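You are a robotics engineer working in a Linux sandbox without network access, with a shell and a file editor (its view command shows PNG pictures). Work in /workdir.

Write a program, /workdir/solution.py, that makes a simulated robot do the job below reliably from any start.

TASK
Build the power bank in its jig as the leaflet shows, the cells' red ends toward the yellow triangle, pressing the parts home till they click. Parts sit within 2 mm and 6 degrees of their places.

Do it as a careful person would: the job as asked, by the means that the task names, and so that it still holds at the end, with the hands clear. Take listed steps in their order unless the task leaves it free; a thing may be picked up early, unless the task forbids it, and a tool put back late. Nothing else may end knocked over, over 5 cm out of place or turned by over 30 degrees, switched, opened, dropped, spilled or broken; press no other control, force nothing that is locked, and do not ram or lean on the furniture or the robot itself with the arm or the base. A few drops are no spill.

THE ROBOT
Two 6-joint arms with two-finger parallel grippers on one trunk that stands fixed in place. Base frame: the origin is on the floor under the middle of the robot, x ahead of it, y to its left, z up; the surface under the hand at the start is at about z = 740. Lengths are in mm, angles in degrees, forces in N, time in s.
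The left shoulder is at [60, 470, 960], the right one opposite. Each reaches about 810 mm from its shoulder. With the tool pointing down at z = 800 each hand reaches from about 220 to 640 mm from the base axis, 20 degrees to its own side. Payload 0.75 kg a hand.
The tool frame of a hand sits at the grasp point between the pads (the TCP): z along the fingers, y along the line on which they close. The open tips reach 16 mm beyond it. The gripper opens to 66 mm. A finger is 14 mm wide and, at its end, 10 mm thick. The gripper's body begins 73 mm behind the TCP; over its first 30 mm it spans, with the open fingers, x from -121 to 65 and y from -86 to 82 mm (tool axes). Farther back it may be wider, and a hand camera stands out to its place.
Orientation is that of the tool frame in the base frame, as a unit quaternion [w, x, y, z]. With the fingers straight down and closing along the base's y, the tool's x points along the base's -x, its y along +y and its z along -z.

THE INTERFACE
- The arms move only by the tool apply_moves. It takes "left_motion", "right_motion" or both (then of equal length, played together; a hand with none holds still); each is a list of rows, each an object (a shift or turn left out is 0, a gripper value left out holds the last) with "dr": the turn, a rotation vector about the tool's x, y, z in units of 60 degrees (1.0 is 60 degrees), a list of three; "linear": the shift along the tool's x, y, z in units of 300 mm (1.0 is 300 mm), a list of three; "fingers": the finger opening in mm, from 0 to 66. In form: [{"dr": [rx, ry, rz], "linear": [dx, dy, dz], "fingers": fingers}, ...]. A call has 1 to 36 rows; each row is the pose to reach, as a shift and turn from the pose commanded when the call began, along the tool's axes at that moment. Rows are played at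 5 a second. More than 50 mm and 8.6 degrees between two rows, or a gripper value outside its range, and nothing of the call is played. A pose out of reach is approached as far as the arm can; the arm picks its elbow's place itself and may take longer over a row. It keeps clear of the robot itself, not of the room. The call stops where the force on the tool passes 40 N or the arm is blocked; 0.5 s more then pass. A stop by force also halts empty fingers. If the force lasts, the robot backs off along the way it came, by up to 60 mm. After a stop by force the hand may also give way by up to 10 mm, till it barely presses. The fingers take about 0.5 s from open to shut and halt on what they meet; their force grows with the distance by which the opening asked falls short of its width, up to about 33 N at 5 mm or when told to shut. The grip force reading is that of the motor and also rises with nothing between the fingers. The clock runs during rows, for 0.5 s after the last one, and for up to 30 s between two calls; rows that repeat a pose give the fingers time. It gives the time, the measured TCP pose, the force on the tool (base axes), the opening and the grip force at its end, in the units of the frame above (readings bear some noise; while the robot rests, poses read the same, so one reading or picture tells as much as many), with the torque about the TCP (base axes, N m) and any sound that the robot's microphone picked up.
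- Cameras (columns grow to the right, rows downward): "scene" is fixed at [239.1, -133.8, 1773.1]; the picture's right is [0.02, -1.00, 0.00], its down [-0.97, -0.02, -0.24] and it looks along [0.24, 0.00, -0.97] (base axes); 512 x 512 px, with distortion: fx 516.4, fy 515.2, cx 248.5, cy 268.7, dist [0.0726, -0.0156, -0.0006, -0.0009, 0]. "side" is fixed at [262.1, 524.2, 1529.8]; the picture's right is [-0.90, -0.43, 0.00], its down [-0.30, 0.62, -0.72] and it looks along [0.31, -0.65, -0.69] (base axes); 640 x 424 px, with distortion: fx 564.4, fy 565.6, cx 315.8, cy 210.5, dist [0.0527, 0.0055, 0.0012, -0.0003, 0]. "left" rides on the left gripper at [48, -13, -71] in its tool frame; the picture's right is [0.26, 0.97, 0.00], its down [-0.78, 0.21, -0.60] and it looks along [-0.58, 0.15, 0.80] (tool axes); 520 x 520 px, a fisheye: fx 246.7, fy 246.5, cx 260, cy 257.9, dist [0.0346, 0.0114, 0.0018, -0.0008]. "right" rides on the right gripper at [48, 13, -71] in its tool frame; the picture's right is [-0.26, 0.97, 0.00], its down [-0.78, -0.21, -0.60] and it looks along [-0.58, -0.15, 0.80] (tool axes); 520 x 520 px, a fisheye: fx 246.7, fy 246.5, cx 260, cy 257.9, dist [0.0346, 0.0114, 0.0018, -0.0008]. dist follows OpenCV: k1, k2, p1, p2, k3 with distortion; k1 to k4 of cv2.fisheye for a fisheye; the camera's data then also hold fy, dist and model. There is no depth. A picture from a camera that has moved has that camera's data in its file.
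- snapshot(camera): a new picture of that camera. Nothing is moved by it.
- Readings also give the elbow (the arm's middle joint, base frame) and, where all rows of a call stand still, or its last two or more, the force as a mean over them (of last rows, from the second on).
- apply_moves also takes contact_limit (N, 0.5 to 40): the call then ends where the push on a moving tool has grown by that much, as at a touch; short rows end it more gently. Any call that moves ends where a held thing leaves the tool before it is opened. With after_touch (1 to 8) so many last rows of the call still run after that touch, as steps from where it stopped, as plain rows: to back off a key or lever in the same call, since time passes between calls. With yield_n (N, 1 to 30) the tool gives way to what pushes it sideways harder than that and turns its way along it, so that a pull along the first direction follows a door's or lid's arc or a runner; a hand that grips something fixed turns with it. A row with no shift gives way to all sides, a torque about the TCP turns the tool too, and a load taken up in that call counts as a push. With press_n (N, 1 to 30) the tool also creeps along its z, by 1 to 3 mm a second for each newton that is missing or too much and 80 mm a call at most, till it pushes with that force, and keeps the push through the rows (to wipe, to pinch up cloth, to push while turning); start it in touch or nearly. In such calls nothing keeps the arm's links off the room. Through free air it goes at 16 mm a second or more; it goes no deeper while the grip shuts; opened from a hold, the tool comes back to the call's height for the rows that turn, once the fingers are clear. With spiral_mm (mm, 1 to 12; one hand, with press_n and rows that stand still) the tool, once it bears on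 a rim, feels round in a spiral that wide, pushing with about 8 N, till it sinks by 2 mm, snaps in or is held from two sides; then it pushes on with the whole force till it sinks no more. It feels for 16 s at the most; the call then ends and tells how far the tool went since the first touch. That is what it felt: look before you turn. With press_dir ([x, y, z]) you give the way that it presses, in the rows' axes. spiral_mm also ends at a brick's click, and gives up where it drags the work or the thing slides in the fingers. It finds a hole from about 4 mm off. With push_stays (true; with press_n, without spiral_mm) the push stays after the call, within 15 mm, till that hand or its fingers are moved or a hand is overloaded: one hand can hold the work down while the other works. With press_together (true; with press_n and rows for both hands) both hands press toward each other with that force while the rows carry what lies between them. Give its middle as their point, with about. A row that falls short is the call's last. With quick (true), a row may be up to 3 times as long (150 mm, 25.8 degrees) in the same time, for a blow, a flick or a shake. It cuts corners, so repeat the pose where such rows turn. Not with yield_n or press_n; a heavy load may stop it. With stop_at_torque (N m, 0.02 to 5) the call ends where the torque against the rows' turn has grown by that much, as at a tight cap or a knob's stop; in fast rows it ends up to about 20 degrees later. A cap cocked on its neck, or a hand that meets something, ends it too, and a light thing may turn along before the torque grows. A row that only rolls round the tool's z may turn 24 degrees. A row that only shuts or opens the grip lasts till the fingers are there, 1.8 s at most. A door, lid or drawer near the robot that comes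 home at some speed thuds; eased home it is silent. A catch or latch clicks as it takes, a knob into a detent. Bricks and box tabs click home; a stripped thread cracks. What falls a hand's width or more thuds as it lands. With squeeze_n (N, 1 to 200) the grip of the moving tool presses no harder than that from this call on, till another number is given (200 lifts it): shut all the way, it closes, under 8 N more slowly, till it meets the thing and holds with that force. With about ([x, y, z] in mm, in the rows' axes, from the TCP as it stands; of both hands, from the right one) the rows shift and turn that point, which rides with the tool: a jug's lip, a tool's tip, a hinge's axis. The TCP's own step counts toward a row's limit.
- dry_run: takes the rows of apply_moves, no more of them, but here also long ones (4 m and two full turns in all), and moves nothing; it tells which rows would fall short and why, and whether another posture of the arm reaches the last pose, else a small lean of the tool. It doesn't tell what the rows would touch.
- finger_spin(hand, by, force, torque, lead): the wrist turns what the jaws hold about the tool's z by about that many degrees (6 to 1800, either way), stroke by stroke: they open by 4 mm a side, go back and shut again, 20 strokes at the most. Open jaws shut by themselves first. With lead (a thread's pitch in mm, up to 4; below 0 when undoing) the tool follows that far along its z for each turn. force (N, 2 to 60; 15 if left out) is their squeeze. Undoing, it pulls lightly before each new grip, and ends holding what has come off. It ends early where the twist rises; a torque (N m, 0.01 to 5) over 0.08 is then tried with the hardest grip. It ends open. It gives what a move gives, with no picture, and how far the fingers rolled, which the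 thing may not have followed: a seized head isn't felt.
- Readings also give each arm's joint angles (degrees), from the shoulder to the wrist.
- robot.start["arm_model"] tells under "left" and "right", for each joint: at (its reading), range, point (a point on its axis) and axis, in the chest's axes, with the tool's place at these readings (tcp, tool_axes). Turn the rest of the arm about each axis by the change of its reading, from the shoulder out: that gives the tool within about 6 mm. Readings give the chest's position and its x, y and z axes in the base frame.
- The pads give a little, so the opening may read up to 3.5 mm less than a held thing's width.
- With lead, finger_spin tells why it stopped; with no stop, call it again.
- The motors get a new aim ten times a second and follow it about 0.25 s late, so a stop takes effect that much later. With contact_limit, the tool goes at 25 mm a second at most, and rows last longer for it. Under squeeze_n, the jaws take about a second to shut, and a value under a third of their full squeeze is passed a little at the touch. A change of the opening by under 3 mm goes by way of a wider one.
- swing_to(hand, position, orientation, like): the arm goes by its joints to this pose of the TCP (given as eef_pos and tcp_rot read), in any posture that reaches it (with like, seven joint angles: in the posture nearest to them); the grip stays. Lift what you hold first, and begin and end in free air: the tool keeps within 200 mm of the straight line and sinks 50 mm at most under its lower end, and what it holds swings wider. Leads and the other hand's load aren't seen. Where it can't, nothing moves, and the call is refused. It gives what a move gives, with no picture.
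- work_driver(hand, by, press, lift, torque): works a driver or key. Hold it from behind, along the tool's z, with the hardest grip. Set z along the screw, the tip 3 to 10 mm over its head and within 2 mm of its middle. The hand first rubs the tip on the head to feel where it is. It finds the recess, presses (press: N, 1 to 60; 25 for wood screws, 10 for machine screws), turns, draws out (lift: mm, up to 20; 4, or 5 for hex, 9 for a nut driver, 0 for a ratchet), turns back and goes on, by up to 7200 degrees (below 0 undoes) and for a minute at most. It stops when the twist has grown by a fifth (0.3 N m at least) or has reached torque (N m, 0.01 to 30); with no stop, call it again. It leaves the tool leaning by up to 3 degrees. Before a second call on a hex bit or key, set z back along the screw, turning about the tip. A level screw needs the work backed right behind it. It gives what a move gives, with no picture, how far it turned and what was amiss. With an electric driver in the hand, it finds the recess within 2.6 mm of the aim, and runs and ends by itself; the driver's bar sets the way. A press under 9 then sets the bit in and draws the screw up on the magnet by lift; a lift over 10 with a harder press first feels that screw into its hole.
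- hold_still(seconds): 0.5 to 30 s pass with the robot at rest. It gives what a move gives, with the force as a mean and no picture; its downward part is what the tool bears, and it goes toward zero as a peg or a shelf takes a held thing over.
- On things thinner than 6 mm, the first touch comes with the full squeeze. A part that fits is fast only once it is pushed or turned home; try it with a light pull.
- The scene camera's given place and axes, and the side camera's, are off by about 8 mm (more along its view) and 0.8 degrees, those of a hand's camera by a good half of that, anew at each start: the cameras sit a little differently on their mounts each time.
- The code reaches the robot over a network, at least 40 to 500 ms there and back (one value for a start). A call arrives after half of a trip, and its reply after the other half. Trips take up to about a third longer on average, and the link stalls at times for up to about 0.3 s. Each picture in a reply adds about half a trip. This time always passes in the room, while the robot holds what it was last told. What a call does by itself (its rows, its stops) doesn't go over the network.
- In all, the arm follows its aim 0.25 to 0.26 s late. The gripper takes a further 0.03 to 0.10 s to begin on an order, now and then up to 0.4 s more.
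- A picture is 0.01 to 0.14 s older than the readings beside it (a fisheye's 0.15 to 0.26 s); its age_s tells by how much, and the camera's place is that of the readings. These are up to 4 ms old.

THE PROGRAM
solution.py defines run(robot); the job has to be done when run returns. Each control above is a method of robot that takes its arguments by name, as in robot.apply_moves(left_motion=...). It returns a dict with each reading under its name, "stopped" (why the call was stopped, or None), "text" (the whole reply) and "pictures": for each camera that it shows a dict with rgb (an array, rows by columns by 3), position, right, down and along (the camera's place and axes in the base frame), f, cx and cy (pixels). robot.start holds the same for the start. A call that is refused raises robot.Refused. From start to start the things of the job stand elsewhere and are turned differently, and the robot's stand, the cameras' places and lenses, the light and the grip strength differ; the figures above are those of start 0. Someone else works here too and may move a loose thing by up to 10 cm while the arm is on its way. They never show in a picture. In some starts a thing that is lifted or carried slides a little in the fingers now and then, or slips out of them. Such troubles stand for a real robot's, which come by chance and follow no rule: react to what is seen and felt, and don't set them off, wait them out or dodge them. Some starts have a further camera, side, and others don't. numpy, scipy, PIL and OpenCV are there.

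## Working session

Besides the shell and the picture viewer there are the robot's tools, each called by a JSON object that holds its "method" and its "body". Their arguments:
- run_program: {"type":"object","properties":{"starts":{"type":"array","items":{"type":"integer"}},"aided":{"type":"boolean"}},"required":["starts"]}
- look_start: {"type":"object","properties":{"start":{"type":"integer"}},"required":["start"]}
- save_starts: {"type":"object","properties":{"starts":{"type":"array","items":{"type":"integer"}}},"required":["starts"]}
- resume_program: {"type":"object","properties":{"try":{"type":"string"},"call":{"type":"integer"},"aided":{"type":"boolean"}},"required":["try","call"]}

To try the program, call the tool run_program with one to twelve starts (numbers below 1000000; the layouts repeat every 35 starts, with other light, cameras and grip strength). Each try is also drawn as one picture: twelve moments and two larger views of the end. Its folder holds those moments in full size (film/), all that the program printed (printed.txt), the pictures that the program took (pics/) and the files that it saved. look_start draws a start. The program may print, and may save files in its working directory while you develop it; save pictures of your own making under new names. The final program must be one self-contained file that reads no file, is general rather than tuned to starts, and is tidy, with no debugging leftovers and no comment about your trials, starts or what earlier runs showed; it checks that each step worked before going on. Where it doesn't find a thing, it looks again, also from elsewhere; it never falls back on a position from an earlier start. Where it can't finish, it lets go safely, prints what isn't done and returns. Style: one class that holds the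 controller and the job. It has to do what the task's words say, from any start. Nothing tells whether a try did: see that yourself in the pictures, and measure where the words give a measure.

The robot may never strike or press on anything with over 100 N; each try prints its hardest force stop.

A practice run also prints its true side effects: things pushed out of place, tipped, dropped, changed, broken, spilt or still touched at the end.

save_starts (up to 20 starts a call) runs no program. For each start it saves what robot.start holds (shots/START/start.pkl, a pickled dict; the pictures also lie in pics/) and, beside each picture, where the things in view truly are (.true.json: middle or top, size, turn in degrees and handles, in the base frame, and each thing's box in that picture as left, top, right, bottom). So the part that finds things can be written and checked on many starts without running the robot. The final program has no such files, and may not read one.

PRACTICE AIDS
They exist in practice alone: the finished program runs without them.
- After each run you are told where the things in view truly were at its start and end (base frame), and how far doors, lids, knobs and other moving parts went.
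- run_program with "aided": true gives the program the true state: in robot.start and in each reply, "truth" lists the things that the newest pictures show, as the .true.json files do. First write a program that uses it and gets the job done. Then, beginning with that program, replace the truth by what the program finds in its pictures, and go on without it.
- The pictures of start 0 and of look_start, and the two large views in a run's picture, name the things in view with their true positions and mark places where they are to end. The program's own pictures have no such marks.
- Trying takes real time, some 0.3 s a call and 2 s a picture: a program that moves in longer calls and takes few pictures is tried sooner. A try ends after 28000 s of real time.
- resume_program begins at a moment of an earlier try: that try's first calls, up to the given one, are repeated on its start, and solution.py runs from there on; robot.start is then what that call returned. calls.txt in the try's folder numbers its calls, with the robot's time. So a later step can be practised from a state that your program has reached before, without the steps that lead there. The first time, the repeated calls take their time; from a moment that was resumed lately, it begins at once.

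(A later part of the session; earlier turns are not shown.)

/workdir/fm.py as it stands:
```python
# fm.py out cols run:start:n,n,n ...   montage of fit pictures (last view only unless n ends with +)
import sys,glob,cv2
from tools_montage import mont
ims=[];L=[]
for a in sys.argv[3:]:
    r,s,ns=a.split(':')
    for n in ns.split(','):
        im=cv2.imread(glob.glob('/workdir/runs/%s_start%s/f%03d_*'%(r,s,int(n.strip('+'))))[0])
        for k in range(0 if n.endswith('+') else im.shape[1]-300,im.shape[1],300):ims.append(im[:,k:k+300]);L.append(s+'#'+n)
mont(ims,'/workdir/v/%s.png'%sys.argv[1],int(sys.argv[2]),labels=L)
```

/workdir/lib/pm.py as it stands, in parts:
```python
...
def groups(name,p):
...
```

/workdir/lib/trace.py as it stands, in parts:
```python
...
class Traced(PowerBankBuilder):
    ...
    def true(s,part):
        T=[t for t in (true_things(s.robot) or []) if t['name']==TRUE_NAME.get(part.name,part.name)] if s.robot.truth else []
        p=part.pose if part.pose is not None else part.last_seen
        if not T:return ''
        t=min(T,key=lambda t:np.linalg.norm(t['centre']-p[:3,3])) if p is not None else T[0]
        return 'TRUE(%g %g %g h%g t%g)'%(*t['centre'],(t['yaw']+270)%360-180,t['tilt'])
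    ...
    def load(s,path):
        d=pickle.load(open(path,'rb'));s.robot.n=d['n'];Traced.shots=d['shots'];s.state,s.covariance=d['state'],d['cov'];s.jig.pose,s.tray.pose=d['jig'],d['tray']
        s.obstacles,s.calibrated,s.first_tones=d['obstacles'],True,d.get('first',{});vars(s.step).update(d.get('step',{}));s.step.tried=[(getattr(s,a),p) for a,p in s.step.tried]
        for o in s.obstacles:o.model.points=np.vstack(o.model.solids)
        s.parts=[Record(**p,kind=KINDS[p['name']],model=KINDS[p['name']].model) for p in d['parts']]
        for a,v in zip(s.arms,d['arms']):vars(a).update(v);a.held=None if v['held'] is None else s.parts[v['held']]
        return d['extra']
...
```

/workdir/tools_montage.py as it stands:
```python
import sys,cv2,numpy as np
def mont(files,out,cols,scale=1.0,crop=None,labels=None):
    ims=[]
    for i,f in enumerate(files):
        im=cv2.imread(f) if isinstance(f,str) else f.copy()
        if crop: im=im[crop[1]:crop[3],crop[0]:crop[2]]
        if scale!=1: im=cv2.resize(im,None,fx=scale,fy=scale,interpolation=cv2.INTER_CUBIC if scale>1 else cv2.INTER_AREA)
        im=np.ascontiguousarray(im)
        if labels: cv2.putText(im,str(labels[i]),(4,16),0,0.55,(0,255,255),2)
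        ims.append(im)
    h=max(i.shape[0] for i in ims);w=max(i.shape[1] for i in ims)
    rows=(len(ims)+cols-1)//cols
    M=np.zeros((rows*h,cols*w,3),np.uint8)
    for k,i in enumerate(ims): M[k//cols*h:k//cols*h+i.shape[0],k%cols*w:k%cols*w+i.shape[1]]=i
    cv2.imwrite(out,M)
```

{"method": "resume_program", "body": {"try": "035_start17", "call": 429, "aided": true}}

```text
start 17: the program ran to its end; ended at 1538 s after 105 calls; force stops 4, the hardest at 40 N; side effects: none; picture: runs/037_start17/film.png
truly, at the start (base frame, mm): lower shell middle [378.0, -107.0, 760.0], turned -90.0 degrees; upper shell middle [378.0, -187.0, 759.0], turned -90.0 degrees; lithium cell middle [356.0, -254.0, 754.0], turned 169.0 degrees; lithium cell middle [320.0, -225.0, 754.0], turned -102.0 degrees; lithium cell middle [646.0, -396.0, 749.0], turned -128.0 degrees; lithium cell middle [422.0, -321.0, 754.0], turned -90.0 degrees; charge board middle [530.0, -107.0, 755.0], turned -90.0 degrees; charge indicator middle [530.0, -165.0, 758.0], turned -90.0 degrees; power button middle [529.0, -406.0, 747.0], turned -167.0 degrees; indicator window middle [530.0, -255.0, 755.0], turned -90.0 degrees; port panel middle [361.0, -411.0, 749.0], turned -165.0 degrees; torch panel middle [451.0, -369.0, 752.0], turned 107.0 degrees; power bank jig middle [415.0, 0.0, 753.0], turned -90.0 degrees; pressure plate middle [515.0, -483.0, 757.0], turned -90.0 degrees; replacement screen middle [355.0, -483.0, 754.0], turned -90.0 degrees; phone board middle [435.0, -575.0, 746.0], turned -90.0 degrees
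truly, at the end (base frame, mm): lower shell middle [414.0, 0.0, 767.0], turned -90.0 degrees; upper shell middle [378.0, -187.0, 759.0], turned -91.0 degrees; lithium cell middle [392.0, 11.0, 771.0], turned 89.0 degrees; lithium cell middle [460.0, -11.0, 771.0], turned -91.0 degrees; lithium cell middle [391.0, -11.0, 771.0], turned -90.0 degrees; lithium cell middle [460.0, 11.0, 771.0], turned -91.0 degrees; charge board middle [304.0, 84.0, 742.0], turned -90.0 degrees; charge indicator middle [304.0, 91.0, 746.0], turned -91.0 degrees; power button middle [304.0, 72.0, 749.0], turned -30.0 degrees; indicator window middle [530.0, -256.0, 755.0], turned -90.0 degrees; port panel middle [361.0, -411.0, 749.0], turned -165.0 degrees; torch panel middle [451.0, -370.0, 752.0], turned 107.0 degrees; purple phone middle [355.0, -575.0, 757.0], turned -90.0 degrees; bed pad middle [355.0, -667.0, 755.0], turned -90.0 degrees; replacement screen middle [355.0, -483.0, 754.0], turned -90.0 degrees; phone board middle [435.0, -575.0, 746.0], turned -90.0 degrees
```

```bash
cd /workdir; ./lg 036 26 | grep -v -E "settle|push|refit|locate" | cut -c1-190; grep truth runs/036_start26/log.txt | sed 's/np.float64//g' | cut -c1-700; echo; ./lg 037 17 | grep -v -E "settle|push|refit|locate"; grep truth runs/037_start17/log.txt | sed 's/np.float64//g'| cut -c1-700
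```

```text
 588 0 heard None
 591 1735 truth [('lower she', 365.0, 200.0, 767.0, 0), ('lithium c', 411.0, 189.0, 771.0, 18), ('lithium c', 342.0, 211.0, 771.0, 36), ('lithium c', 342.0, 189.0, 771.0, 0), ('lithium c', 4
 [602] stopped in row 6 (left hand): the force on the tool passed its limit at 44 N (the readings are from after the stop) 
 602 1765 mishap the left arm was stopped: stopped in row 6 (left hand): the force on the tool passed its limit at 44 N (the readings are from after the stop)
 602 1765 RECOVER the left arm was stopped: stopped in row 6 (left hand): the force on the tool passed its limit at 44 N (the readings are from after the stop)
 617 1801 PRESS 2 cell -0.10663700076531768 0
 629 1831 PRESS 3 cell -1.0487744866219373 0
 641 1862 PRESS 4 cell -0.35790859496705707 0
 [649] pop
 650 1886 PRESS 6 indicator -1.1493612406922011 -1
 661 1914 PRESS 7 button -1.1986944251922296 0
 670 1937 PRESS 8 torch panel 0.6062378517492562 0
 678 1959 PRESS 9 port panel -9.449392689500769 0
 679 1959 truth [('lower she', 365.0, 201.0, 767.0, 0), ('lithium c', 410.0, 189.0, 771.0, 18), ('lithium c', 342.0, 212.0, 771.0, 36), ('lithium c', 342.0, 190.0, 771.0, 0), ('lithium c', 4
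 679 1959 PULL 9 port panel 3.4425424026410334
 684 1978 mishap the port panel is not where it was
 684 1978 RECOVER the port panel is not where it was
 686 1987 PULL 8 torch panel 3.446350626591083
 695 2010 held 0.75 203 gap 38.1 [0.89 0.11 -0.51 0.02 6.36 -0.4] (447.3 204.0 790.4 h0.5) TRUE(449 202 791 h0 t6) #118
 695 2010 pulled torch panel 0 TRUE(449 202 791 h0 t6)
 695 2010 put_aside
 [696] stopped in row 7 (left hand): the held thing left the tool pop
 696 2013 mishap the left arm was stopped: stopped in row 7 (left hand): the held thing left the tool
 696 2013 RECOVER the left arm was stopped: stopped in row 7 (left hand): the held thing left the tool
 699 2017 PULL 7 button 2.0703730014317813e-06
 702 2026 mishap the button is not where it was
 702 2026 RECOVER the button is not where it was
 704 2032 PULL 6 indicator 2.0703730014317813e-06
 706 2034 mishap the indicator is not where it was
 706 2034 RECOVER the indicator is not where it was
 708 2042 PULL 5 charge board inf
 708 2042 RECOVER None
 591  1735 truth [('lower she', 365.0, 200.0, 767.0, 0), ('lithium c', 411.0, 189.0, 771.0, 18), ('lithium c', 342.0, 211.0, 771.0, 36), ('lithium c', 342.0, 189.0, 771.0, 0), ('lithium c', 411.0, 211.0, 771.0, 30), ('charge bo', 296.0, 200.0, 771.0, 0), ('charge in', 296.0, 207.0, 775.0, 0), ('power but', 296.0, 188.0, 777.0, 0), ('port pane', 224.0, 201.0, 743.0, 90), ('torch pan', 450.0, 200.0, 771.0, 0), ('power ban', 365.0, 200.0, 753.0, 0)]
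 679  1959 truth [('lower she', 365.0, 201.0, 767.0, 0), ('lithium c', 410.0, 189.0, 771.0, 18), ('lithium c', 342.0, 212.0, 771.0, 36), ('lithium c', 342.0, 190.0, 771.0, 0), ('lithium c', 410.0, 212.0, 771.0, 18), ('charge bo', 295.0, 201.0, 770.0, 0), ('charge in', 295.0, 208.0, 774.0, 0), ('power but', 295.0, 189.0, 777.0, 0), ('port pane', 224.0, 201.0, 743.0, 90), ('torch pan', 450.0, 200.0, 771.0, 0), ('power ban', 365.0, 200.0, 753.0, 0)]

 432 0 heard pop
 435 1269 truth [('lower she', 415.0, 0.0, 767.0, 0), ('lithium c', 392.0, 11.0, 771.0, 133), ('lithium c', 460.0, -11.0, 771.0, 27), ('lithium c', 392.0, -11.0, 771.0, 18), ('lithium c', 46
 [448] stopped in row 3 (right hand): the force on the tool passed its limit at 40 N (the readings are from after the stop) 
 448 1304 mishap the right arm was stopped: stopped in row 3 (right hand): the force on the tool passed its limit at 40 N (the readings are from after the stop)
 448 1304 RECOVER the right arm was stopped: stopped in row 3 (right hand): the force on the tool passed its limit at 40 N (the readings are from after the stop)
 [461] stopped in row 4 (right hand): the force on the tool passed its limit at 40 N (the readings are from after the stop) 
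 461 1336 mishap the right arm was stopped: stopped in row 4 (right hand): the force on the tool passed its limit at 40 N (the readings are from after the stop)
 461 1336 RECOVER the right arm was stopped: stopped in row 4 (right hand): the force on the tool passed its limit at 40 N (the readings are from after the stop)
 [474] stopped in row 5 (right hand): the force on the tool passed its limit at 40 N (the readings are from after the stop) 
 474 1366 mishap the right arm was stopped: stopped in row 5 (right hand): the force on the tool passed its limit at 40 N (the readings are from after the stop)
 474 1366 RECOVER the right arm was stopped: stopped in row 5 (right hand): the force on the tool passed its limit at 40 N (the readings are from after the stop)
 [487] stopped in row 4 (right hand): the force on the tool passed its limit at 40 N (the readings are from after the stop) 
 487 1396 mishap the right arm was stopped: stopped in row 4 (right hand): the force on the tool passed its limit at 40 N (the readings are from after the stop)
 487 1396 RECOVER the right arm was stopped: stopped in row 4 (right hand): the force on the tool passed its limit at 40 N (the readings are from after the stop)
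 499 1427 PRESS 6 indicator 0.3314580744373643 0
 510 1456 PRESS 7 button -0.32309870198787394 0
 511 1456 truth [('lower she', 414.0, 0.0, 767.0, 0), ('lithium c', 391.0, 11.0, 771.0, 126), ('lithium c', 460.0, -12.0, 771.0, 20), ('lithium c', 391.0, -11.0, 771.0, 18), ('lithium c', 46
 511 1456 PULL 7 button 4.730342037337466e-08
 524 1502 held 0.51 26 gap 7.6 [-0.41 0. 0.94 -0.15 -3.81 -0.04] (346.1 -13.7 792.3 h-0.6) TRUE(345 -11 794 h60 t2) #90
 524 1502 pulled button 0 TRUE(345 -11 794 h60 t2)
 524 1502 put_aside
 526 1510 release (308.1 68.6 747.7 h-0.6) seat (348.3 -14.8 776.2 h-0.3) gap 7.6 [-2.4 4.9 6.4]
 529 1516 PULL 6 indicator 4.730342037337466e-08
 531 1519 mishap the indicator is not where it was
 531 1519 RECOVER the indicator is not where it was
 533 1527 PULL 5 charge board inf
 533 1527 RECOVER None
 435  1269 truth [('lower she', 415.0, 0.0, 767.0, 0), ('lithium c', 392.0, 11.0, 771.0, 133), ('lithium c', 460.0, -11.0, 771.0, 27), ('lithium c', 392.0, -11.0, 771.0, 18), ('lithium c', 460.0, 11.0, 771.0, 7), ('charge bo', 346.0, 1.0, 770.0, 0), ('charge in', 346.0, 8.0, 774.0, 0), ('power but', 346.0, -11.0, 777.0, 0), ('power ban', 415.0, 0.0, 753.0, 0)]
 511  1456 truth [('lower she', 414.0, 0.0, 767.0, 0), ('lithium c', 391.0, 11.0, 771.0, 126), ('lithium c', 460.0, -12.0, 771.0, 20), ('lithium c', 391.0, -11.0, 771.0, 18), ('lithium c', 460.0, 11.0, 771.0, 3), ('charge bo', 345.0, -1.0, 770.0, 0), ('charge in', 345.0, 6.0, 774.0, 0), ('power but', 345.0, -13.0, 777.0, 0), ('power ban', 415.0, 0.0, 753.0, 0)]
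```

```bash
cd /workdir; ./lg 036 26 642 662; ./lg 037 17 436 449; ./lg 037 17 488 511;  ./lg 035 19 893 940 | grep -v -E "refit|held"
```

```text
 643 1870 settle 1 [0.3 -0.25 1.08]
 645 1875 push left 4 [-1.34 1.09 0.11] [-2.6 2.3 4.2]
 646 1877 push left 8 [-0.96 1. -0.31] [1.4 -3. 14.9]
 647 1879 push left 12 [-0.94 1.06 -0.41] [3.5 -6.2 18.2]
 648 1881 push left 16 [-1.17 0.66 -0.63] [-1.7 0.3 20.3]
 [649] pop
 649 1883 push left 20 [-0.99 1.06 -1.15] [6.6 -7.9 24.7]
 650 1886 PRESS 6 indicator -1.1493612406922011 -1
 654 1898 settle 3 [0.37 -0.83 0.25]
 656 1903 push left 4 [-0.46 -0.02 -0.46] [-2.3 2.7 7.]
 657 1905 push left 8 [-0.35 -0.02 -0.76] [-1.3 -0.6 11.]
 658 1907 push left 12 [0.02 -0.29 -1.56] [4. -7. 16.8]
 659 1910 push left 16 [-0.15 0.46 -1.14] [-3.1 2.8 16.5]
 660 1912 push left 20 [-0.11 0.15 -1.2] [0.4 -2.4 24.7]
 661 1914 PRESS 7 button -1.1986944251922296 0
 440 1287 settle 4 [-0.08 -0.12 -0.14]
 442 1291 push right 4 [-1.24 -1.77 0.6] [-4.9 -7.5 4.5]
 443 1293 push right 8 [-1.3 -1.09 0.2] [-1. -1.1 13.9]
 444 1296 push right 12 [-1.28 -0.64 -0.] [1.3 2.1 17.2]
 445 1298 push right 16 [-1.22 -0.61 0.01] [-1.6 -1.3 19.4]
 446 1300 push right 20 [-1.3 -0.56 -0.09] [-3.7 -6.5 21.5]
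 447 1302 push right 24 [-1.33 -0.64 -0.17] [14.9 22.4 28.9]
 [448] stopped in row 3 (right hand): the force on the tool passed its limit at 40 N (the readings are from after the stop) 
 448 1304 mishap the right arm was stopped: stopped in row 3 (right hand): the force on the tool passed its limit at 40 N (the readings are from after the stop)
 448 1304 RECOVER the right arm was stopped: stopped in row 3 (right hand): the force on the tool passed its limit at 40 N (the readings are from after the stop)
 492 1411 settle 2 [0.24 0.4 0.66]
 494 1415 push right 4 [0.05 0. 0.54] [6.8 7.9 9.2]
 495 1418 push right 8 [-0.08 -0.07 0.58] [-0.4 -1.2 12.]
 496 1420 push right 12 [-0.25 -0.35 0.4] [10. 14.5 17.4]
 497 1422 push right 16 [-0.52 -0.56 0.42] [2.9 3.2 19.8]
 498 1424 push right 20 [-0.71 -0.67 0.33] [6.7 10.1 24.4]
 499 1427 PRESS 6 indicator 0.3314580744373643 0
 503 1440 settle 3 [0.13 -0.08 0.13]
 505 1445 push right 4 [-0.59 -0.19 0.3] [5.8 7.9 8.2]
 506 1447 push right 8 [-0.48 -0.44 0.01] [-0.6 -1.2 11.2]
 507 1449 push right 12 [-0.42 -0.41 -0.36] [8.6 13.1 18.2]
 508 1451 push right 16 [-0.58 -0.41 -0.14] [3.6 3.7 19.1]
 509 1453 push right 20 [-0.56 -0.57 -0.32] [7.2 11.7 24.5]
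 510 1456 PRESS 7 button -0.32309870198787394 0
 511 1456 truth [('lower she', 414.0, 0.0, 767.0, 0), ('lithium c', 391.0, 11.0, 771.0, 126), ('lithium c', 460.0, -12.0, 771.0, 20), ('lithium c', 391.0, -11.0, 771.0, 18), ('lithium c', 46
 511 1456 PULL 7 button 4.730342037337466e-08
 893 2548 DONE indicator TRUE(296 107 775 h0)
 893 2548 STEP 7 button cpu 279 mem 229
 893 2548 plan button left w9 g0.0 take 7.1 lean 32 gap 25 leave 7.1 lean 32 rise 0.0 (array([344., -40., 752.]), 0, 'up1.0') 1.5s
 900 2569 settle 2 [0.2 0.39 0.58]
 903 2573 plan button left w9 g0.0 take - leave 7.6 lean 23 rise 0.0 SEAT 1.4s
 912 2600 settle 3 [0.04 -0.16 -0.39]
 914 2604 push left 4 [-0.33 -0.47 -0.42] [3.9 -6. 8.6]
 915 2606 push left 8 [-0.36 -0.34 -1.21] [0.6 -0.8 13.1]
 916 2608 push left 12 [-0.26 -0.53 -1.61] [-2.4 1.1 20.2]
 [917] snap
 917 2610 push left 16 [0.19 -0.85 -2.13] [3.8 -5.1 26.8]
 [918] pop
 919 2614 RECOVER the button does not go in
 921 2616 plan button left w9 g0.0 take - leave 7.7 lean 23 rise 0.0 SEAT 1.5s
 931 2647 settle 3 [-0.61 0.27 0.18]
 933 2652 push left 4 [0.45 -0.68 1.46] [0.3 -1.1 8.9]
 934 2654 push left 8 [-0.59 0.45 -0.95] [1.6 -1. 10.6]
 [935] snap
 935 2656 push left 12 [-0.29 -0.18 -2.96] [-0.1 0.3 15.4]
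 936 2657 release (296.9 89.1 773.3 h59.7) seat (297.4 89.4 776.3 h0.4) gap 7.6 [-1.2 0.2 7.7]
 939 2663 DONE button TRUE(296 88 777 h130)
 939 2663 STEP 8 torch panel cpu 289 mem 229
 939 2663 plan torch panel right w6 g0.0 take 0.0 lean 0 gap 22 leave 0.0 lean 0 rise 0.0 (array([248., 42., 749.]), 90, 'up1.0') 0.8s
```

```bash
cd /workdir; for r in 023 025 035; do for d in runs/${r}_start*; do awk -v d=$d '/STEP/{st=$5" "$6} /pop/{print d, st, $0; c=1; next} c==1{print "      ", substr($0,1,110); c=0}' $d/log.txt | sed -E 's/ +/ /g'; done; done | cut -c1-150 | head -90
```

```text
runs/023_start3 indicator cpu [496] snap, pop
 496 1309 settle True 2 [-0.36 0.16 0.17]
runs/025_start1 upper shell [627] pop, pop
 628 1806 plan upper shell right w47.8 g1.0 take - leave 12.6 lean 24 rise 1.3 SEAT 0.2s
runs/025_start1 window cpu [693] pop
 696 1983 settle 6 [ 0.52 -0.72 1.86]
runs/025_start1 window cpu [707] pop
 707 2012 push left 8 [-0.03 0.88 3.75] [ 0. 2.2 11.3]
runs/025_start21 button cpu [576] snap, pop
 576 1607 push left 12 [ 0.76 0.59 -2.42] [ 4.6 -6.8 14. ]
runs/025_start21 button cpu [605] pop, snap
 607 1685 held 0.69 20 gap 7.6 [ 0.04 0.01 0.09 0.02 -0.62 0. ] (293.9 91.3 798.8 h179.5 up1.00) TRUE
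runs/025_start25 upper shell [805] pop
 806 2231 plan upper shell left w47.8 g0.0 take - leave 4.0 lean 0 rise 0.0 SEAT 0.1s
runs/025_start31 upper shell [637] pop, pop
 638 1662 plan upper shell left w47.8 g1.0 take - leave 12.4 lean 24 rise 1.3 SEAT 0.5s
runs/025_start31 window cpu [702] pop, pop
 705 1807 asm 0.56 480 jig [ 0.1 1.08 0.43 -1.45 0.13 0.11] shell in jig [0.1 1.06 0.58]
runs/025_start31 window cpu [710] pop
 710 1821 push left 4 [ 0.87 -0.34 2.13] [ 0.9 -1.8 6.3]
runs/035_start17 button cpu [412] snap, pop
 412 1236 push right 8 [-0.27 -0.87 -3.49] [ 6.7 9.4 11.3]
runs/035_start17 button cpu [416] pop
 416 1246 RECOVER the button does not go in
runs/035_start17 button cpu [429] pop
 432 1282 asm 0.66 1405 jig [-0.17 0.32 0.55 -0.69 0.06 0.02] shell in jig [-0.19 -0.14 -0.1 ]
runs/035_start18 upper shell [558] pop
 558 1455 wiggle [-0.51 1.73 2. ] -> [ 0.7 0.64 -0.56] [ 7.5 15.2 7. ]
runs/035_start18 upper shell [610] pop
 610 1577 push left 8 [-0.27 0.52 -2.05] [ 2.5 -2.9 13.1]
runs/035_start19 button cpu [918] pop
 919 2614 RECOVER the button does not go in
runs/035_start21 upper shell [572] pop
 573 1562 wiggle [ 0.2 -1.37 3.16] -> [ 0.79 0.15 -0.13] [-0.6 3.5 7.3]
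runs/035_start26 port panel [585] pop, pop
 588 1748 asm 0.62 1356 jig [-0.22 0.86 0.51 1.4 0.13 -0.55] shell in jig [0.18 0.36 0.01]
runs/035_start26 port panel [695] pop
 696 2077 held 0.76 98 gap 37.9 [ 0.59 0.09 0.33 -0.13 -0.69 0.3 ] (278.4 201.1 795.4 h0.7 up1.00) TRUE
runs/035_start26 port panel [812] pop
 813 2418 held 0.72 221 gap 38.3 [-0.32 0.31 -0.24 -0.13 -1.26 -0.03] (279.9 202.4 794.3 h-0.3 up1.00) TR
runs/035_start26 port panel [928] pop
 929 2758 held 0.72 83 gap 37.9 [ 0.74 0.03 0.29 0.04 0.04 -0.01] (279.5 202.0 794.3 h0.0 up1.00) TRUE
```

```bash
cd /workdir; free -m | head -2; ./lg 035 19 326 820 | grep -v -E "push|overview|refit" | cut -c1-150 | awk 'NR<=14 || NR>45' | head -90
```

```text
               total        used        free      shared  buff/cache   available
Mem:            3987         274        3785          13         102        3712
 326 905 DONE cell TRUE(342 89 771 h1 t1)
 326 905 STEP 4 cell cpu 136 mem 222
 326 905 plan cell right w18 g8.2 take 8.5 lean 33 gap 27 leave 9.9 lean 22 rise 7.7 SEAT 0.9s
 339 944 settle 6 [1.42 0.7 4.37]
 339 944 RECOVER the fingers do not get around the cell
 348 965 locate cell at [722. -239.] 0.86 m164 (723.0 -237.5 752.5 h-53.6 up0.87) TRUE(720 -241 749 h-53) #53 1.8s
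 348 965 plan cell right w18 g8.2 take 11.2 lean 34 gap 22 leave 10.1 lean 22 rise 7.8 SEAT 1.1s
 359 999 settle 6 [1.35 0.02 4.4]
 359 999 RECOVER the fingers do not get around the cell
 372 1035 locate cell at [724. -239.] 0.83 m156 (723.8 -237.8 752.9 h-53.5 up0.86) TRUE(721 -241 749 h-53 t13) #56 1.8s
 378 1054 locate charge board at [482. -5.] 0.61 m153 (482.6 -4.9 756.0 h0.5) TRUE(480 -7 755 h0) #57 3.0s
 378 1054 plan cell right w18 g8.2 take 14.7 lean 34 gap 22 leave 10.1 lean 22 rise 7.7 SEAT 1.1s
 389 1090 settle 6 [1.01 1.35 3.01]
 389 1090 RECOVER the fingers do not get around the cell
 574 1643 locate cell at [748. -217.] 0.94 m185 (748.3 -216.1 753.0 h-47.8) TRUE(745 -219 749 h132 t134) #81 1.8s
 574 1643 plan cell None 0.4s
 582 1676 settle 2 [-0.69 0.03 -1.02]
 587 1686 roll_free True
 596 1712 locate cell at [748. -216.] 0.93 m179 (747.1 -216.9 752.8 h-48.1) TRUE(744 -220 749 h132 t126) #83 2.1s
 596 1712 plan cell None 0.4s
 607 1753 settle 4 [-0.71 -1.06 -0.63]
 612 1763 roll_free True
 622 1791 locate cell at [747. -217.] 0.89 m175 (743.0 -220.9 752.7 h-48.1) TRUE(739 -224 749 h-48 t90) #85 1.7s
 622 1791 plan cell None 0.4s
 630 1822 settle 2 [-0.27 -0.44 0.27]
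 635 1834 roll_free True
 643 1860 locate cell at [743. -221.] 0.84 m158 (732.4 -230.5 752.6 h-47.7) TRUE(729 -234 749 h-48) #87 1.9s
 643 1860 plan cell right w18 g8.2 take 29.3 lean 36 gap 22 leave 10.2 lean 22 rise 7.8 SEAT 0.7s
 656 1902 settle 6 [1.05 -0.19 2.8]
 [658] stopped in row 7 (right hand): the held thing left the tool 
 658 1906 RECOVER the right arm was stopped: stopped in row 7 (right hand): the held thing left the tool
 672 1942 locate cell at [728. -231.] 0.92 m167 (746.3 -216.6 752.8 h-48.2) TRUE(743 -220 749 h131 t120) #90 1.8s
 678 1960 locate charge board at [483. -5.] 0.61 m154 (482.7 -4.8 755.6 h0.1) TRUE(480 -7 755 h0) #91 2.9s
 678 1960 plan cell None 0.4s
 687 1994 settle 3 [0.71 -0.47 0.6]
 692 2004 roll_free True
 701 2032 locate cell at [746. -217.] 0.95 m180 (748.6 -214.4 752.6 h-48.6) TRUE(745 -218 749 h131 t144) #93 1.9s
 701 2032 plan cell None 0.5s
 709 2062 settle 1 [-0.73 -0.25 -0.01]
 714 2073 roll_free True
 722 2097 locate cell at [749. -215.] 0.92 m181 (745.7 -216.0 752.5 h-48.8) TRUE(742 -219 749 h131 t126) #95 2.3s
 722 2097 plan cell None 0.4s
 730 2129 settle 2 [0.3 -0.46 0.03]
 735 2140 roll_free True
 745 2168 locate cell at [746. -216.] 0.89 m174 (736.3 -223.8 752.8 h-48.2) TRUE(733 -227 749 h-49 t50) #97 2.7s
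 745 2168 plan cell None 0.4s
 753 2199 settle 3 [-0.71 0.3 0.4]
 758 2210 roll_free True
 766 2234 locate cell at [737. -224.] 0.84 m163 (714.6 -244.5 752.7 h-45.4) TRUE(711 -248 749 h134 t126) #99 2.8s
 766 2234 plan cell right w18 g6.0 take 12.7 lean 32 gap 27 leave 1.8 lean 16 rise 0.0 (array([434., -16., 754.]), 60, 'up1.0') 2.8s
 777 2269 settle 6 [0.92 0.62 2.28]
 780 2273 held 0.36 169 gap 17.1 [-1.32 -0.44 2.86 0.07 -2.67 -0.75] SLID (711.2 -246.6 760.0 h-46.4 up0.90) TRUE(707 -249 758 h134 t124) #102
 780 2273 plan cell right w18 g6.0 take - leave 1.3 lean 14 rise 0.0 (array([434., -16., 754.]), 60, 'up1.0') 1.2s
 783 2284 held 0.27 158 gap 17.1 [0.05 -0.12 0.02 -0.01 0.24 -0.27] (433.5 -17.8 764.7 h60.1) TRUE(430 -21 766 h-101 t98) #103
 785 2290 release (434.0 -16.1 753.3 h60.1) seat (412.2 91.2 770.4 h0.4) gap 17.1 [5.7 5.5 3.8]
 789 2295 plan cell left w18 g0.7 take 0.4 lean 8 gap 34 leave 4.3 lean 8 rise 8.6 SEAT 0.2s
 800 2327 settle 3 [0.35 -0.52 0.26]
 803 2331 held 0.83 157 gap 17.1 [-0.3 -0.06 -0.1 -0.01 0.15 0.11] (431.0 -15.0 772.6 h59.1 up0.99) TRUE(429 -17 773 h-119 t91) #107
 805 2337 held 0.75 135 gap 17.1 [-0.03 0.12 -0.1 0. -0.02 -0.12] (413.0 89.7 798.3 h0.6 up0.99) TRUE(411 88 798 h-179 t105) #108
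 807 2339 held 0.66 143 gap 17.1 [0.01 0.07 0.02 0.01 0.16 0.15] (411.8 91.7 785.4 h0.1 up0.99) TRUE(410 90 785 h-178 t105) #109
 808 2343 settle 1 [-0.32 -0.07 0.52]
 809 2346 release (411.9 91.8 780.2 h0.5 up0.99) seat (412.2 91.3 771.5 h0.5) gap 17.1 [-13.5 13.8 4.3]
 813 2351 locate cell at [412. 90.] 0.61 m58 (412.0 89.3 778.2 h1.4) TRUE(410 88 778 h-179 t107) #111 2.4s
 815 2363 settle 1 [-0.27 0.6 -0.3]
 [819] snap
 820 2373 DONE cell TRUE(410 89 771 h-179 t91)
 820 2373 STEP 5 charge board cpu 260 mem 229
 820 2373 plan charge board left w22 g1.0 take 3.9 lean 24 gap 38 leave 17.8 lean 24 rise 8.7 SEAT 0.5s
```

```bash
cd /workdir; cat > an30.py <<'EOF'
import glob,re,numpy as np
for d in sorted(glob.glob('runs/035_start*')):
    out=[]
    for l in open(d+'/log.txt'):
        if 'STEP 0' in l:break
        m=re.search(r'locate (.*?) at .*?\] ([\d.]+) m\S+ \((\S+) (\S+) (\S+) h.*TRUE\((\S+) (\S+) (\S+) ',l)
        if m and float(m[2])>0.55:
            v=np.array(m.groups()[2:],float)
            if np.hypot(*(v[:2]-v[3:5]))<15: out.append((v[0],v[1],v[2]-v[5],m[1][:4]))
    print(d[-7:],' '.join('%s(%d,%d)%+.1f'%(o[3],o[0],o[1],o[2]) for o in sorted(out)))
EOF
./py an30.py; cat src/e_arms.py
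```

```text
start11 cell(247,-194)+0.4 cell(325,-117)+0.0 uppe(329,11)-0.3 torc(426,-73)-0.1 cell(445,-185)+0.5 char(480,92)+0.5 indi(480,34)+0.2 wind(482,-53)-0.9 butt(562,-128)+0.4 port(573,170)-0.1 cell(598,-85)-0.1
start17 cell(322,-227)+0.5 cell(358,-256)-0.2 port(362,-413)-0.1 uppe(380,-189)+0.0 cell(423,-323)-0.6 torc(452,-372)-0.7 butt(530,-409)-0.8 wind(532,-258)-1.3 indi(532,-168)-0.2 char(532,-110)-0.3 cell(646,-399)-2.0
start18 cell(289,-259)+1.1 cell(339,-347)+0.5 uppe(371,-142)-0.3 lowe(372,-63)-0.2 port(423,-328)+0.1 wind(522,-212)-0.5 indi(524,-122)+0.8 char(524,-64)+0.1 cell(591,-296)-0.8 torc(606,-361)-0.5 butt(714,-306)-1.4 cell(722,-214)-2.1
start19 uppe(330,-85)-0.3 cell(333,-297)+0.6 cell(346,-219)+0.8 torc(404,-280)+1.6 port(438,-187)+2.4 char(482,-5)+1.5 indi(482,-63)+1.9 wind(483,-152)+1.1 butt(601,68)+0.4 cell(632,-187)+1.0 cell(722,-239)+5.0
start21 cell(274,-158)+0.8 cell(274,-218)+0.3 uppe(328,-85)+0.5 lowe(328,-5)-0.1 cell(338,-281)-0.5 port(392,-187)+0.4 butt(458,-303)-0.5 wind(480,-153)-1.1 indi(480,-63)+0.1 char(480,-5)-0.5 cell(556,-182)-2.0 torc(693,-190)-2.1
start24 port(274,-263)+0.8 uppe(331,-37)-0.4 cell(331,-131)-0.4 cell(360,-244)+0.2 butt(427,-191)+0.2 wind(481,-105)-0.7 indi(482,-15)-0.2 char(482,41)+0.5 torc(548,-147)-0.1 cell(561,11)+0.3 cell(642,-244)-0.9
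start26 lowe(328,93)-1.3 uppe(329,13)-0.4 cell(348,-101)-0.4 butt(425,-34)+0.1 char(479,95)+0.4 indi(480,37)+0.1 wind(481,-52)-0.5 torc(517,-56)+0.3 port(537,5)-0.1 cell(604,56)+0.9 cell(609,-195)-0.7 cell(672,-73)-1.3
_start4 port(380,-328)+0.2 uppe(430,-140)+0.2 lowe(431,-60)-0.5 cell(455,-324)+0.6 cell(513,-325)+0.5 butt(581,-254)-0.3 wind(581,-209)-1.0 cell(582,-338)-0.5 indi(582,-119)+0.7 char(583,-61)+0.1 torc(643,-261)+0.0 cell(703,-235)-0.5
# ----------------------------------------------------------------------- arms
# Joint angles are in degrees: waist, shoulder, elbow, swivel, pitch and roll.

LINK, CRANK, HAND, TIP = 300.0, 60.0, 200.0, 16.0
REACH = 591.0
JOINT_LOW = np.array([-120, -95, 10, -150, 12, -168])
JOINT_HIGH = np.array([120, 69, 165, 150, 121, 168])
STIFFNESS = np.array([100, 265, 227, 37, 37, 20]) * 1000 * DEG
FRICTION = np.array([0.09, 0.9, 0.3, 0.07, 0.14, 0.12])
DOWN = np.diag([-1.0, 1.0, -1.0, 1.0])


def tool_pose(shoulder, joints):
    waist, lift, elbow, swivel, pitch, roll = joints
    return (shift(*shoulder) @ turn(z=waist) @ turn(y=lift) @ shift(CRANK, 0, LINK) @ turn(y=elbow)
            @ shift(z=LINK) @ turn(z=swivel) @ turn(y=pitch) @ turn(z=roll) @ shift(z=HAND))


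def joint_angles(shoulder, poses):
    """The joint angles for a tool pose, or for an array of them."""
    x, y, z = np.moveaxis(poses[..., :3, 3] - HAND * poses[..., :3, 2] - shoulder, -1, 0)
    upper, crank = np.hypot(LINK, CRANK), np.arctan2(CRANK, LINK)
    bend = np.arccos(np.clip((x * x + y * y + z * z - upper ** 2 - LINK ** 2) / (2 * upper * LINK), -1, 1))
    lift = np.arctan2(np.hypot(x, y), z) - np.arctan2(LINK * np.sin(bend), upper + LINK * np.cos(bend))
    waist = np.arctan2(y, x)
    cosine, sine = np.cos(waist)[..., None], np.sin(waist)[..., None]
    out, aside = cosine * poses[..., 0, :] + sine * poses[..., 1, :], cosine * poses[..., 1, :] - sine * poses[..., 0, :]
    cosine, sine = np.cos(lift + bend)[..., None], np.sin(lift + bend)[..., None]
    across, along = cosine * out - sine * poses[..., 2, :], sine * out + cosine * poses[..., 2, :]
    return np.stack([waist, lift - crank, bend + crank, np.arctan2(aside[..., 2], across[..., 2]),
                     np.arccos(np.clip(along[..., 2], -1, 1)), np.arctan2(along[..., 1], -along[..., 0])], -1) / DEG


def within_reach(joints):
    least_elbow = 2 * np.arccos(REACH / (np.hypot(LINK, CRANK) + LINK)) + np.arctan2(CRANK, LINK)
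    return (joints[..., 2] * DEG > least_elbow) & ((joints > JOINT_LOW) & (joints < JOINT_HIGH)).all(-1)


def droop(joints):
    """How far the motors must aim beyond the joints to bear the arm's weight."""
    upper, fore = np.sin(np.cumsum(joints[1:3]) * DEG)
    return np.array([0, -0.5 - 0.72 * upper - 0.54 * fore, -0.4 * fore, 0, 0, 0])


def joint_errors(calibration, joints):
    """How far the links stand off their motors: a constant, and a sag under their own weight."""
    upper, fore, hand = np.moveaxis(np.sin(np.cumsum(joints[..., [1, 2, 4]], -1) * DEG), -1, 0)
    errors = np.zeros_like(joints) + calibration[:6]
    errors[..., [1, 2, 4]] += calibration[6:9] * np.stack([(upper + fore) / 2 - 0.7, fore - 0.8, hand], -1)
    return errors


def camera_mount(side, calibration):
    """The pose of a hand's camera in the tool frame; side is 1 on the left and -1 on the right."""
    axes = np.array([[0.2558 * side, 0.9667, 0], [-0.776, 0.2049 * side, -0.5965], [-0.5765, 0.1532 * side, 0.8026]])
    place = np.array([48, -13 * side, -71]) + calibration[9:12]
    return camera_pose(dict(right=axes[0], down=axes[1], along=axes[2], position=place)) @ turn(*calibration[12:15])


def read_pose(reply, name):
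    w, *axis = unit(np.array(reply[name + "_tcp_rot"], float))
    return twist([*reply[name + "_eef_pos"], *(unit(np.array(axis)) * 2 * np.arctan2(np.linalg.norm(axis), w))])


def quaternion(pose):
    rotation = untwist(pose)[3:]
    angle = np.linalg.norm(rotation)
    return [float(value) for value in (np.cos(angle / 2), *(unit(rotation) * np.sin(angle / 2)))]


def finger_bodies(tool, gap):
    """The two wedges, followed by the two bulks."""
    return [body(FINGERS[side][piece], tool @ shift(y=side * gap / 2)) for piece in (0, 1) for side in (1, -1)]
```

```bash
cd /workdir; cat > an31.py <<'EOF'
import json,glob,numpy as np
for s in range(35):
    T={}
    for f in glob.glob('shots/%d/pics/*.true.json'%s):
        d=json.load(open(f));d=d if isinstance(d,list) else d.get('things',d)
        for t in d:T[(t['name'],tuple(t.get('middle',t.get('top',[0]))))]=t
    if s==0:print(list(T.values())[0])
    tray=[t for t in T.values() if 'parts board' in t['name']][0]
    c=np.array(tray['middle'])
    out=[]
    for n,o in (('lower shell',(-52,108)),('upper shell',(-52,28)),('charge board',(100,108)),('charge indicator',(100,50)),('indicator window',(100,-40))):
        ts=[t for t in T.values() if t['name']==n]
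        if not ts:out.append(n+' unseen');continue
        t=ts[0];d=np.array(t['middle'])[:2]-c[:2]-o
        k=[k for k in t if 'turn' in k][0]
        if np.abs(d).max()>3 or abs(t[k]+90)>3:out.append('%s d%s z%g turn %g'%(n,d,t['middle'][2],t[k]+90))
    if out:print(s,out)
EOF
./py an31.py; grep -n "def red_end_first" -A14 src/g_search.py; ./lg 035 11 100 200 | head -20
```

```text
{'name': 'lower shell', 'centre': [378.0, -57.0, 760.0], 'size': [48.0, 176.0, 14.0], 'yaw': -90.0, 'tilt': 0, 'foot_top_z': [753.0, 766.0], 'box': [173, 118, 227, 233]}
156:def red_end_first(views, pose):
157-    """A cell's pose, turned end for end if the pictures show the red end behind."""
158-    redness = 0.0
159-    for view in views:
160-        toward = (view.pose[:3, 3] - pose[:3, 3]) @ pose[:3, :3] * (0, 1, 1)
161-        ends = apply(pose, np.array([[(side * x, 0, 0) for x in range(26, 32)] for side in (1, -1)]) + 9 * unit(toward))
162-        pixels = project(view, ends)
163-        if sample(unhidden(view), pixels, cv2.INTER_NEAREST).all():
164-            red, green, _ = np.moveaxis(sample(view.rgb, pixels) + 1.0, -1, 0)
165-            redness += np.median(np.log(red / green), 1) @ (1, -1)
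166-    return pose @ turn(z=180) if redness < -0.5 else pose
167-
168-
169-def placings(plan, sort, margin):
170-    """The poses on a plan view's level in which a kind of part best explains its colours.
 101 329 locate port panel at [574. 171.] 0.77 m114 (573.7 170.3 748.9 h61.7) TRUE(573 170 749 h61) #9 5.5s
 106 350 locate charge board at [481. 93.] 0.62 m155 (480.6 92.2 755.5 h0.4) TRUE(480 93 755 h0) #10 3.1s
 114 380 locate torch panel at [424. -79.] 0.86 m136 (426.7 -73.7 753.9 h-176.0) TRUE(425 -74 754 h-177) #11 5.5s
 122 412 locate indicator at [481. 35.] 0.87 m202 (480.8 34.4 758.2 h0.5) TRUE(480 35 758 h0) #12 4.4s
 130 442 locate window at [482. -55.] 0.83 m79 (482.0 -53.9 754.1 h0.3) TRUE(480 -55 755 h0) #13 3.0s
 136 466 locate button at [562. -128.] 0.93 m54 (562.4 -128.3 747.4 h80.0) TRUE(561 -130 747 h127) #14 2.8s
 136 466 STEP 0 lower shell cpu 96 mem 226
 136 466 plan lower shell None 0.3s
 136 466 turning 15.35888666327701 60.74122360026815
 142 489 refit lower shell 0.62 1274 [-0.02 -0.57 0.23 0.1 0.17 0.28] (332.6 111.7 757.7 h-178.1 up0.92) TRUE(332 113 758 h-178 t24) #15
 142 489 locate lower shell at [333. 112.] 0.62 m413 (332.6 111.7 757.7 h-178.1 up0.92) TRUE(332 113 758 h-178 t24) #16 4.1s
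 144 496 refit lower shell 0.59 2657 [0.1 -0.01 0.04 -0.01 0.05 -0.] (332.7 111.7 757.7 h-178.1 up0.91) TRUE(332 113 758 h-178 t24) #17
 144 496 locate lower shell at [333. 112.] 0.59 m771 (332.7 111.7 757.7 h-178.1 up0.91) TRUE(332 113 758 h-178 t24) #18 6.0s
 150 523 settle 6 [1.09 -1.5 2.62]
 150 523 RECOVER the fingers do not get around the lower shell
 157 538 locate lower shell at [333. 112.] 0.60 m714 (331.4 116.2 755.9 h-177.7 up0.93) TRUE(330 117 756 h-178 t21) #19 6.1s
 157 538 plan lower shell None 0.3s
 157 538 RECOVER the lower shell lies where the hands cannot take it
 162 555 overview scene
 168 573 locate charge board at [481. 93.] 0.62 m153 (481.1 92.4 755.0 h0.5) TRUE(480 93 755 h0) #20 3.0sTraceback (most recent call last):
  File "/workdir/an31.py", line 9, in <module>
    c=np.array(tray['middle'])
               ~~~~^^^^^^^^^^
KeyError: 'middle'
```

```bash
cd /workdir; sed -i "s/t.get('middle',t.get('top',\[0\]))/t['centre']/; s/\['middle'\]/['centre']/g; s/k=\[k for k in t if 'turn' in k\]\[0\]/k='yaw'/; s/if s==0.*//" an31.py; ./py an31.py; ./py fm.py b 4 035:11:15,16+,19
```

```text
Traceback (most recent call last):
  File "/workdir/an31.py", line 8, in <module>
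    tray=[t for t in T.values() if 'parts board' in t['name']][0]
         ~~~~~~~~~~~~~~~~~~~~~~~~~~~~~~~~~~~~~~~~~~~~~~~~~~~~~^^^
IndexError: list index out of range
```

View /workdir/runs/035_start11/film.png

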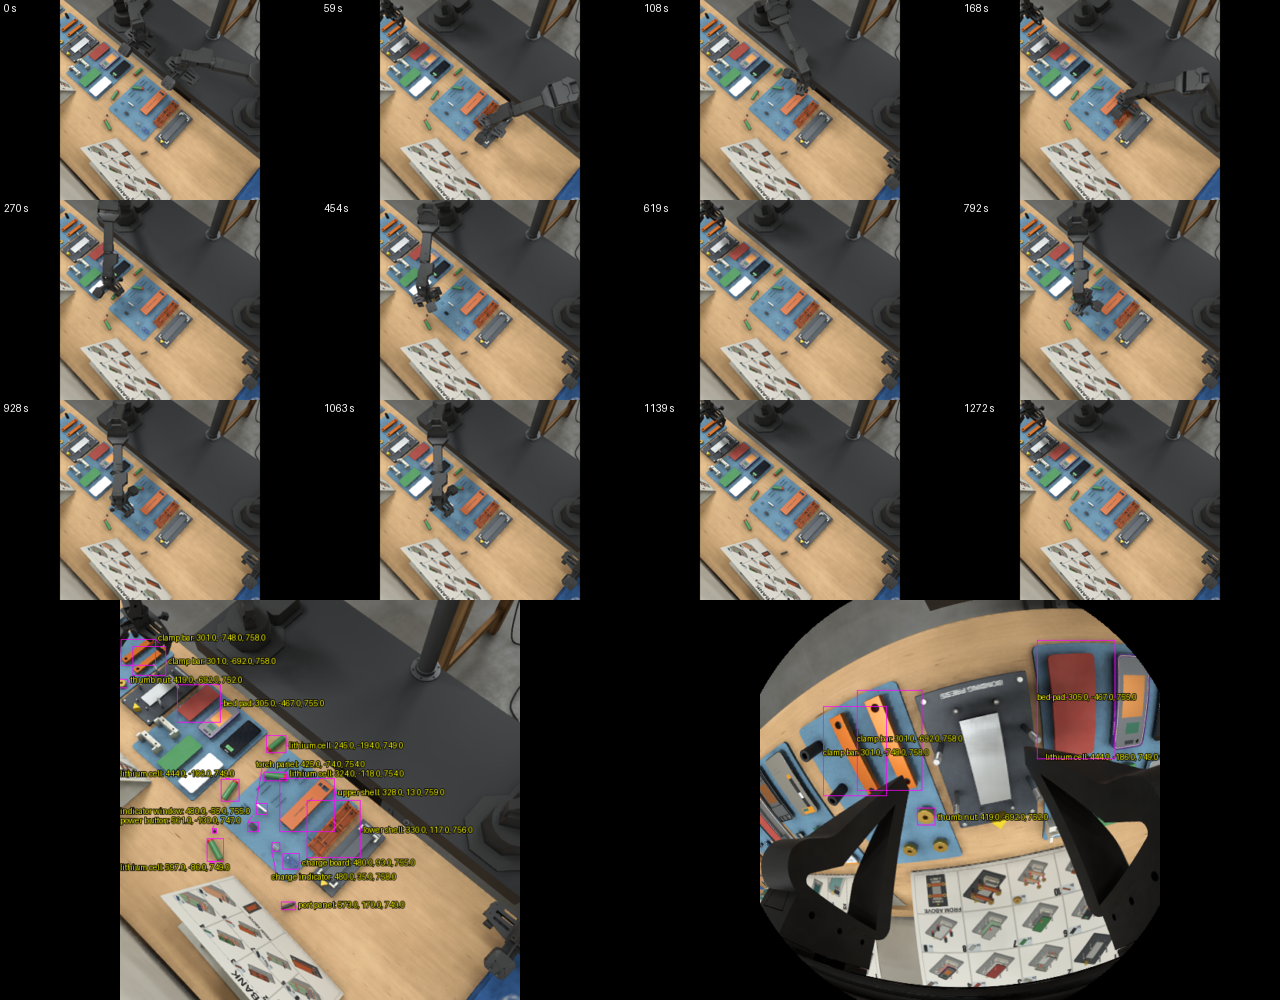

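```bash
cd /workdir; cat > an31.py <<'EOF'
import json,glob,numpy as np
for s in range(35):
    T={}
    for f in glob.glob('shots/%d/pics/*.true.json'%s):
        d=json.load(open(f));d=d if isinstance(d,list) else d.get('things',d)
        for t in d:T[(t['name'],tuple(t['centre']))]=t
    out=[]
    for n,z in (('lower shell',760),('upper shell',759),('charge board',755),('charge indicator',758),('indicator window',755)):
        ts=[t for t in T.values() if t['name']==n]
        if not ts:out.append(n+' unseen');continue
        t=ts[0]
        if abs(t['centre'][2]-z)>0.5 or abs(t['yaw']+90)>3 or t['tilt']:out.append('%s %s turn %g t%g'%(n,t['centre'],t['yaw']+90,t['tilt']))
    for t in T.values():
        if t['name'] in('torch panel','port panel','power button') and t['tilt']>20:out.append('%s t%g'%(t['name'][:5],t['tilt']))
    if out:print(s,out)
EOF
./py an31.py
```

```text
2 ['torch t90']
4 ['torch t96']
5 ['lower shell [535.0, 143.0, 751.0] turn 93 t6']
11 ['lower shell [332.0, 113.0, 758.0] turn 182 t24']
24 ['torch t90']
25 ['power t90', 'port  t96']
```

```bash
cd /workdir; ./lg 035 18 563 612 | grep -E "push|snap|pop|wiggle" | cut -c1-80 | awk '{printf "%s | ", $0} NR%2==0{print ""}'; ./lg 035 21 553 602 | grep -v -E "refit|settle" | cut -c1-140; ./py fm.py b 4 035:18:109,110,115,116 035:21:105,106,107,108
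```

```text
 572 1490 push left 4 [-0.61 0.19 4.59] [-5.1 6. 8.3] |  573 1491 push left 8 [-0.38 0.17 4.29] [10.1 -11.1 16.1] | 
 574 1493 push left 12 [-0.44 0.41 4.3] [-2.5 1.8 15.1] |  575 1495 push left 16 [-0.52 0.46 4.11] [5.7 -7.4 20.9] | 
 576 1497 push left 20 [-0.61 0.52 4.32] [8.9 -11.1 25.4] |  [578] snap | 
 578 1504 wiggle [-0.61 0.52 1.] -> [1.52 -0.18 -2.72] [-2.3 2.4 3.] |  579 1506 push left 4 [0.78 0.66 0.2] [-0.9 2.3 5.9] | 
 580 1508 push left 8 [0.95 0.71 -0.09] [8.3 -9.1 14.9] |  581 1510 push left 12 [1.05 0.63 -0.17] [12.1 -13.9 18.3] | 
 582 1512 push left 16 [0.98 0.77 -0.14] [1.9 -0.1 18.3] |  583 1513 push left 20 [1.05 0.92 -0.22] [-5.4 7.4 21.1] | 
 588 1527 push left 4 [0.23 -0.01 0.9] [-1.6 5.3 6.1] |  589 1528 push left 8 [0.33 0.06 0.71] [3.5 -6. 11.3] | 
 590 1530 push left 12 [0.33 0.16 0.41] [6.3 -9.1 16.9] |  591 1532 push left 16 [0.43 0.12 0.41] [7.5 -10.3 20.8] | 
 592 1534 push left 20 [0.76 -0.01 0.02] [11.1 -16. 24.3] |  599 1553 push left 4 [-0.01 -0.12 2.09] [-3.3 1.5 7.7] | 
 600 1555 push left 8 [-0.23 0.26 1.9] [12.2 -12.2 13.2] |  601 1556 push left 12 [-0.58 0.85 1.89] [-0.9 1.4 12.6] | 
 602 1558 push left 16 [-0.65 0.98 1.8] [9.8 -9.4 16.8] |  603 1560 push left 20 [-0.62 1.11 1.71] [17. -14.6 20.3] | 
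 609 1575 push left 4 [-0.49 0.74 -1.66] [2.9 -2.9 9.6] |  [610] pop | 
 610 1577 push left 8 [-0.27 0.52 -2.05] [2.5 -2.9 13.1] |  611 1579 push left 12 [-0.09 0.26 -2.35] [8.6 -11.4 18.9] | 
 612 1581 push left 16 [-0.22 0.62 -2.45] [9.1 -12.3 22.4] |  553 1514 DONE port panel TRUE(280 104 771 h-1)
 553 1514 STEP 10 upper shell cpu 195 mem 224
 553 1514 plan upper shell left w47.8 g1.0 take 3.9 lean 24 gap 63.8 leave 8.4 lean 24 rise 1.3 SEAT 0.2s
 565 1542 held 0.72 558 gap 47.4 [-0.29 0.12 0.26 0.04 -0.13 -0.3] (328.3 -85.3 773.7 h-0.1) TRUE(328 -87 775 h0 t1) #114
 567 1546 held 0.67 540 gap 47.4 [-0.01 -0.03 -0.08 -0.01 0.06 -0.05] (363.3 102.8 801.8 h-0.9) TRUE(363 102 802 h-1 t1) #115
 569 1548 held 0.69 539 gap 47.4 [0.01 -0.05 -0.12 -0.04 -0.01 0.01] (363.9 104.4 790.3 h-1.2) TRUE(363 104 791 h-1 t1) #116
 [572] pop
 573 1562 wiggle [0.2 -1.37 3.16] -> [0.79 0.15 -0.13] [-0.6 3.5 7.3]
 575 1570 wiggle [0.79 0.15 2.] -> [1.57 -1.25 1.66] [1.1 -0.3 10.7]
 577 1578 wiggle [1.57 -1.25 2.] -> [0.87 -0.47 1.64] [-1.2 4.1 9.9]
 579 1586 wiggle [0.87 -0.47 2.] -> [1.14 -0.99 1.49] [-0.7 2.4 12.1]
 580 1589 RECOVER the upper shell does not go in
 582 1591 plan upper shell left w47.8 g1.0 take - leave 12.7 lean 25 rise 1.3 SEAT 0.2s
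 584 1592 held 0.07 426 gap 47.4 [-0.3 -0.1 -1. 0.51 3.69 -0.04] (365.0 104.0 798.6 h-1.0) TRUE(364 103 798 h-1 t3) #117
 586 1597 held 0.68 529 gap 47.4 [-0.02 -0.04 -0.04 -0.06 0.03 -0.] (366.2 100.1 790.4 h-0.7) TRUE(365 100 791 h-1) #118
 [590] snap
 590 1610 wiggle [0.73 1.3 3.72] -> [0.09 0.46 -4.08] [-1.1 3.2 5.4]
 591 1612 release (366.4 101.7 778.2 h-0.7) seat (365.8 101.6 775.4 h-0.9) gap 47.4 [-5. 12.8 6.2]
 600 1634 push left 4 [-0.34 0.21 1.24] [-3.9 5.4 6.7]
 [601] snap
 601 1636 push left 8 [-0.14 0.3 -0.15] [7.3 -7.8 14.7]
 602 1639 DONE upper shell TRUE(364 102 777 h-1)
 602 1639 STEP 11 window cpu 202 mem 224
 602 1639 plan window right w17 g0.0 take 0.0 lean 0 gap 33 leave 0.0 lean 0 rise 0.0 (array([270., -46., 746.]), 0, 'up1.0') 0.4s
```

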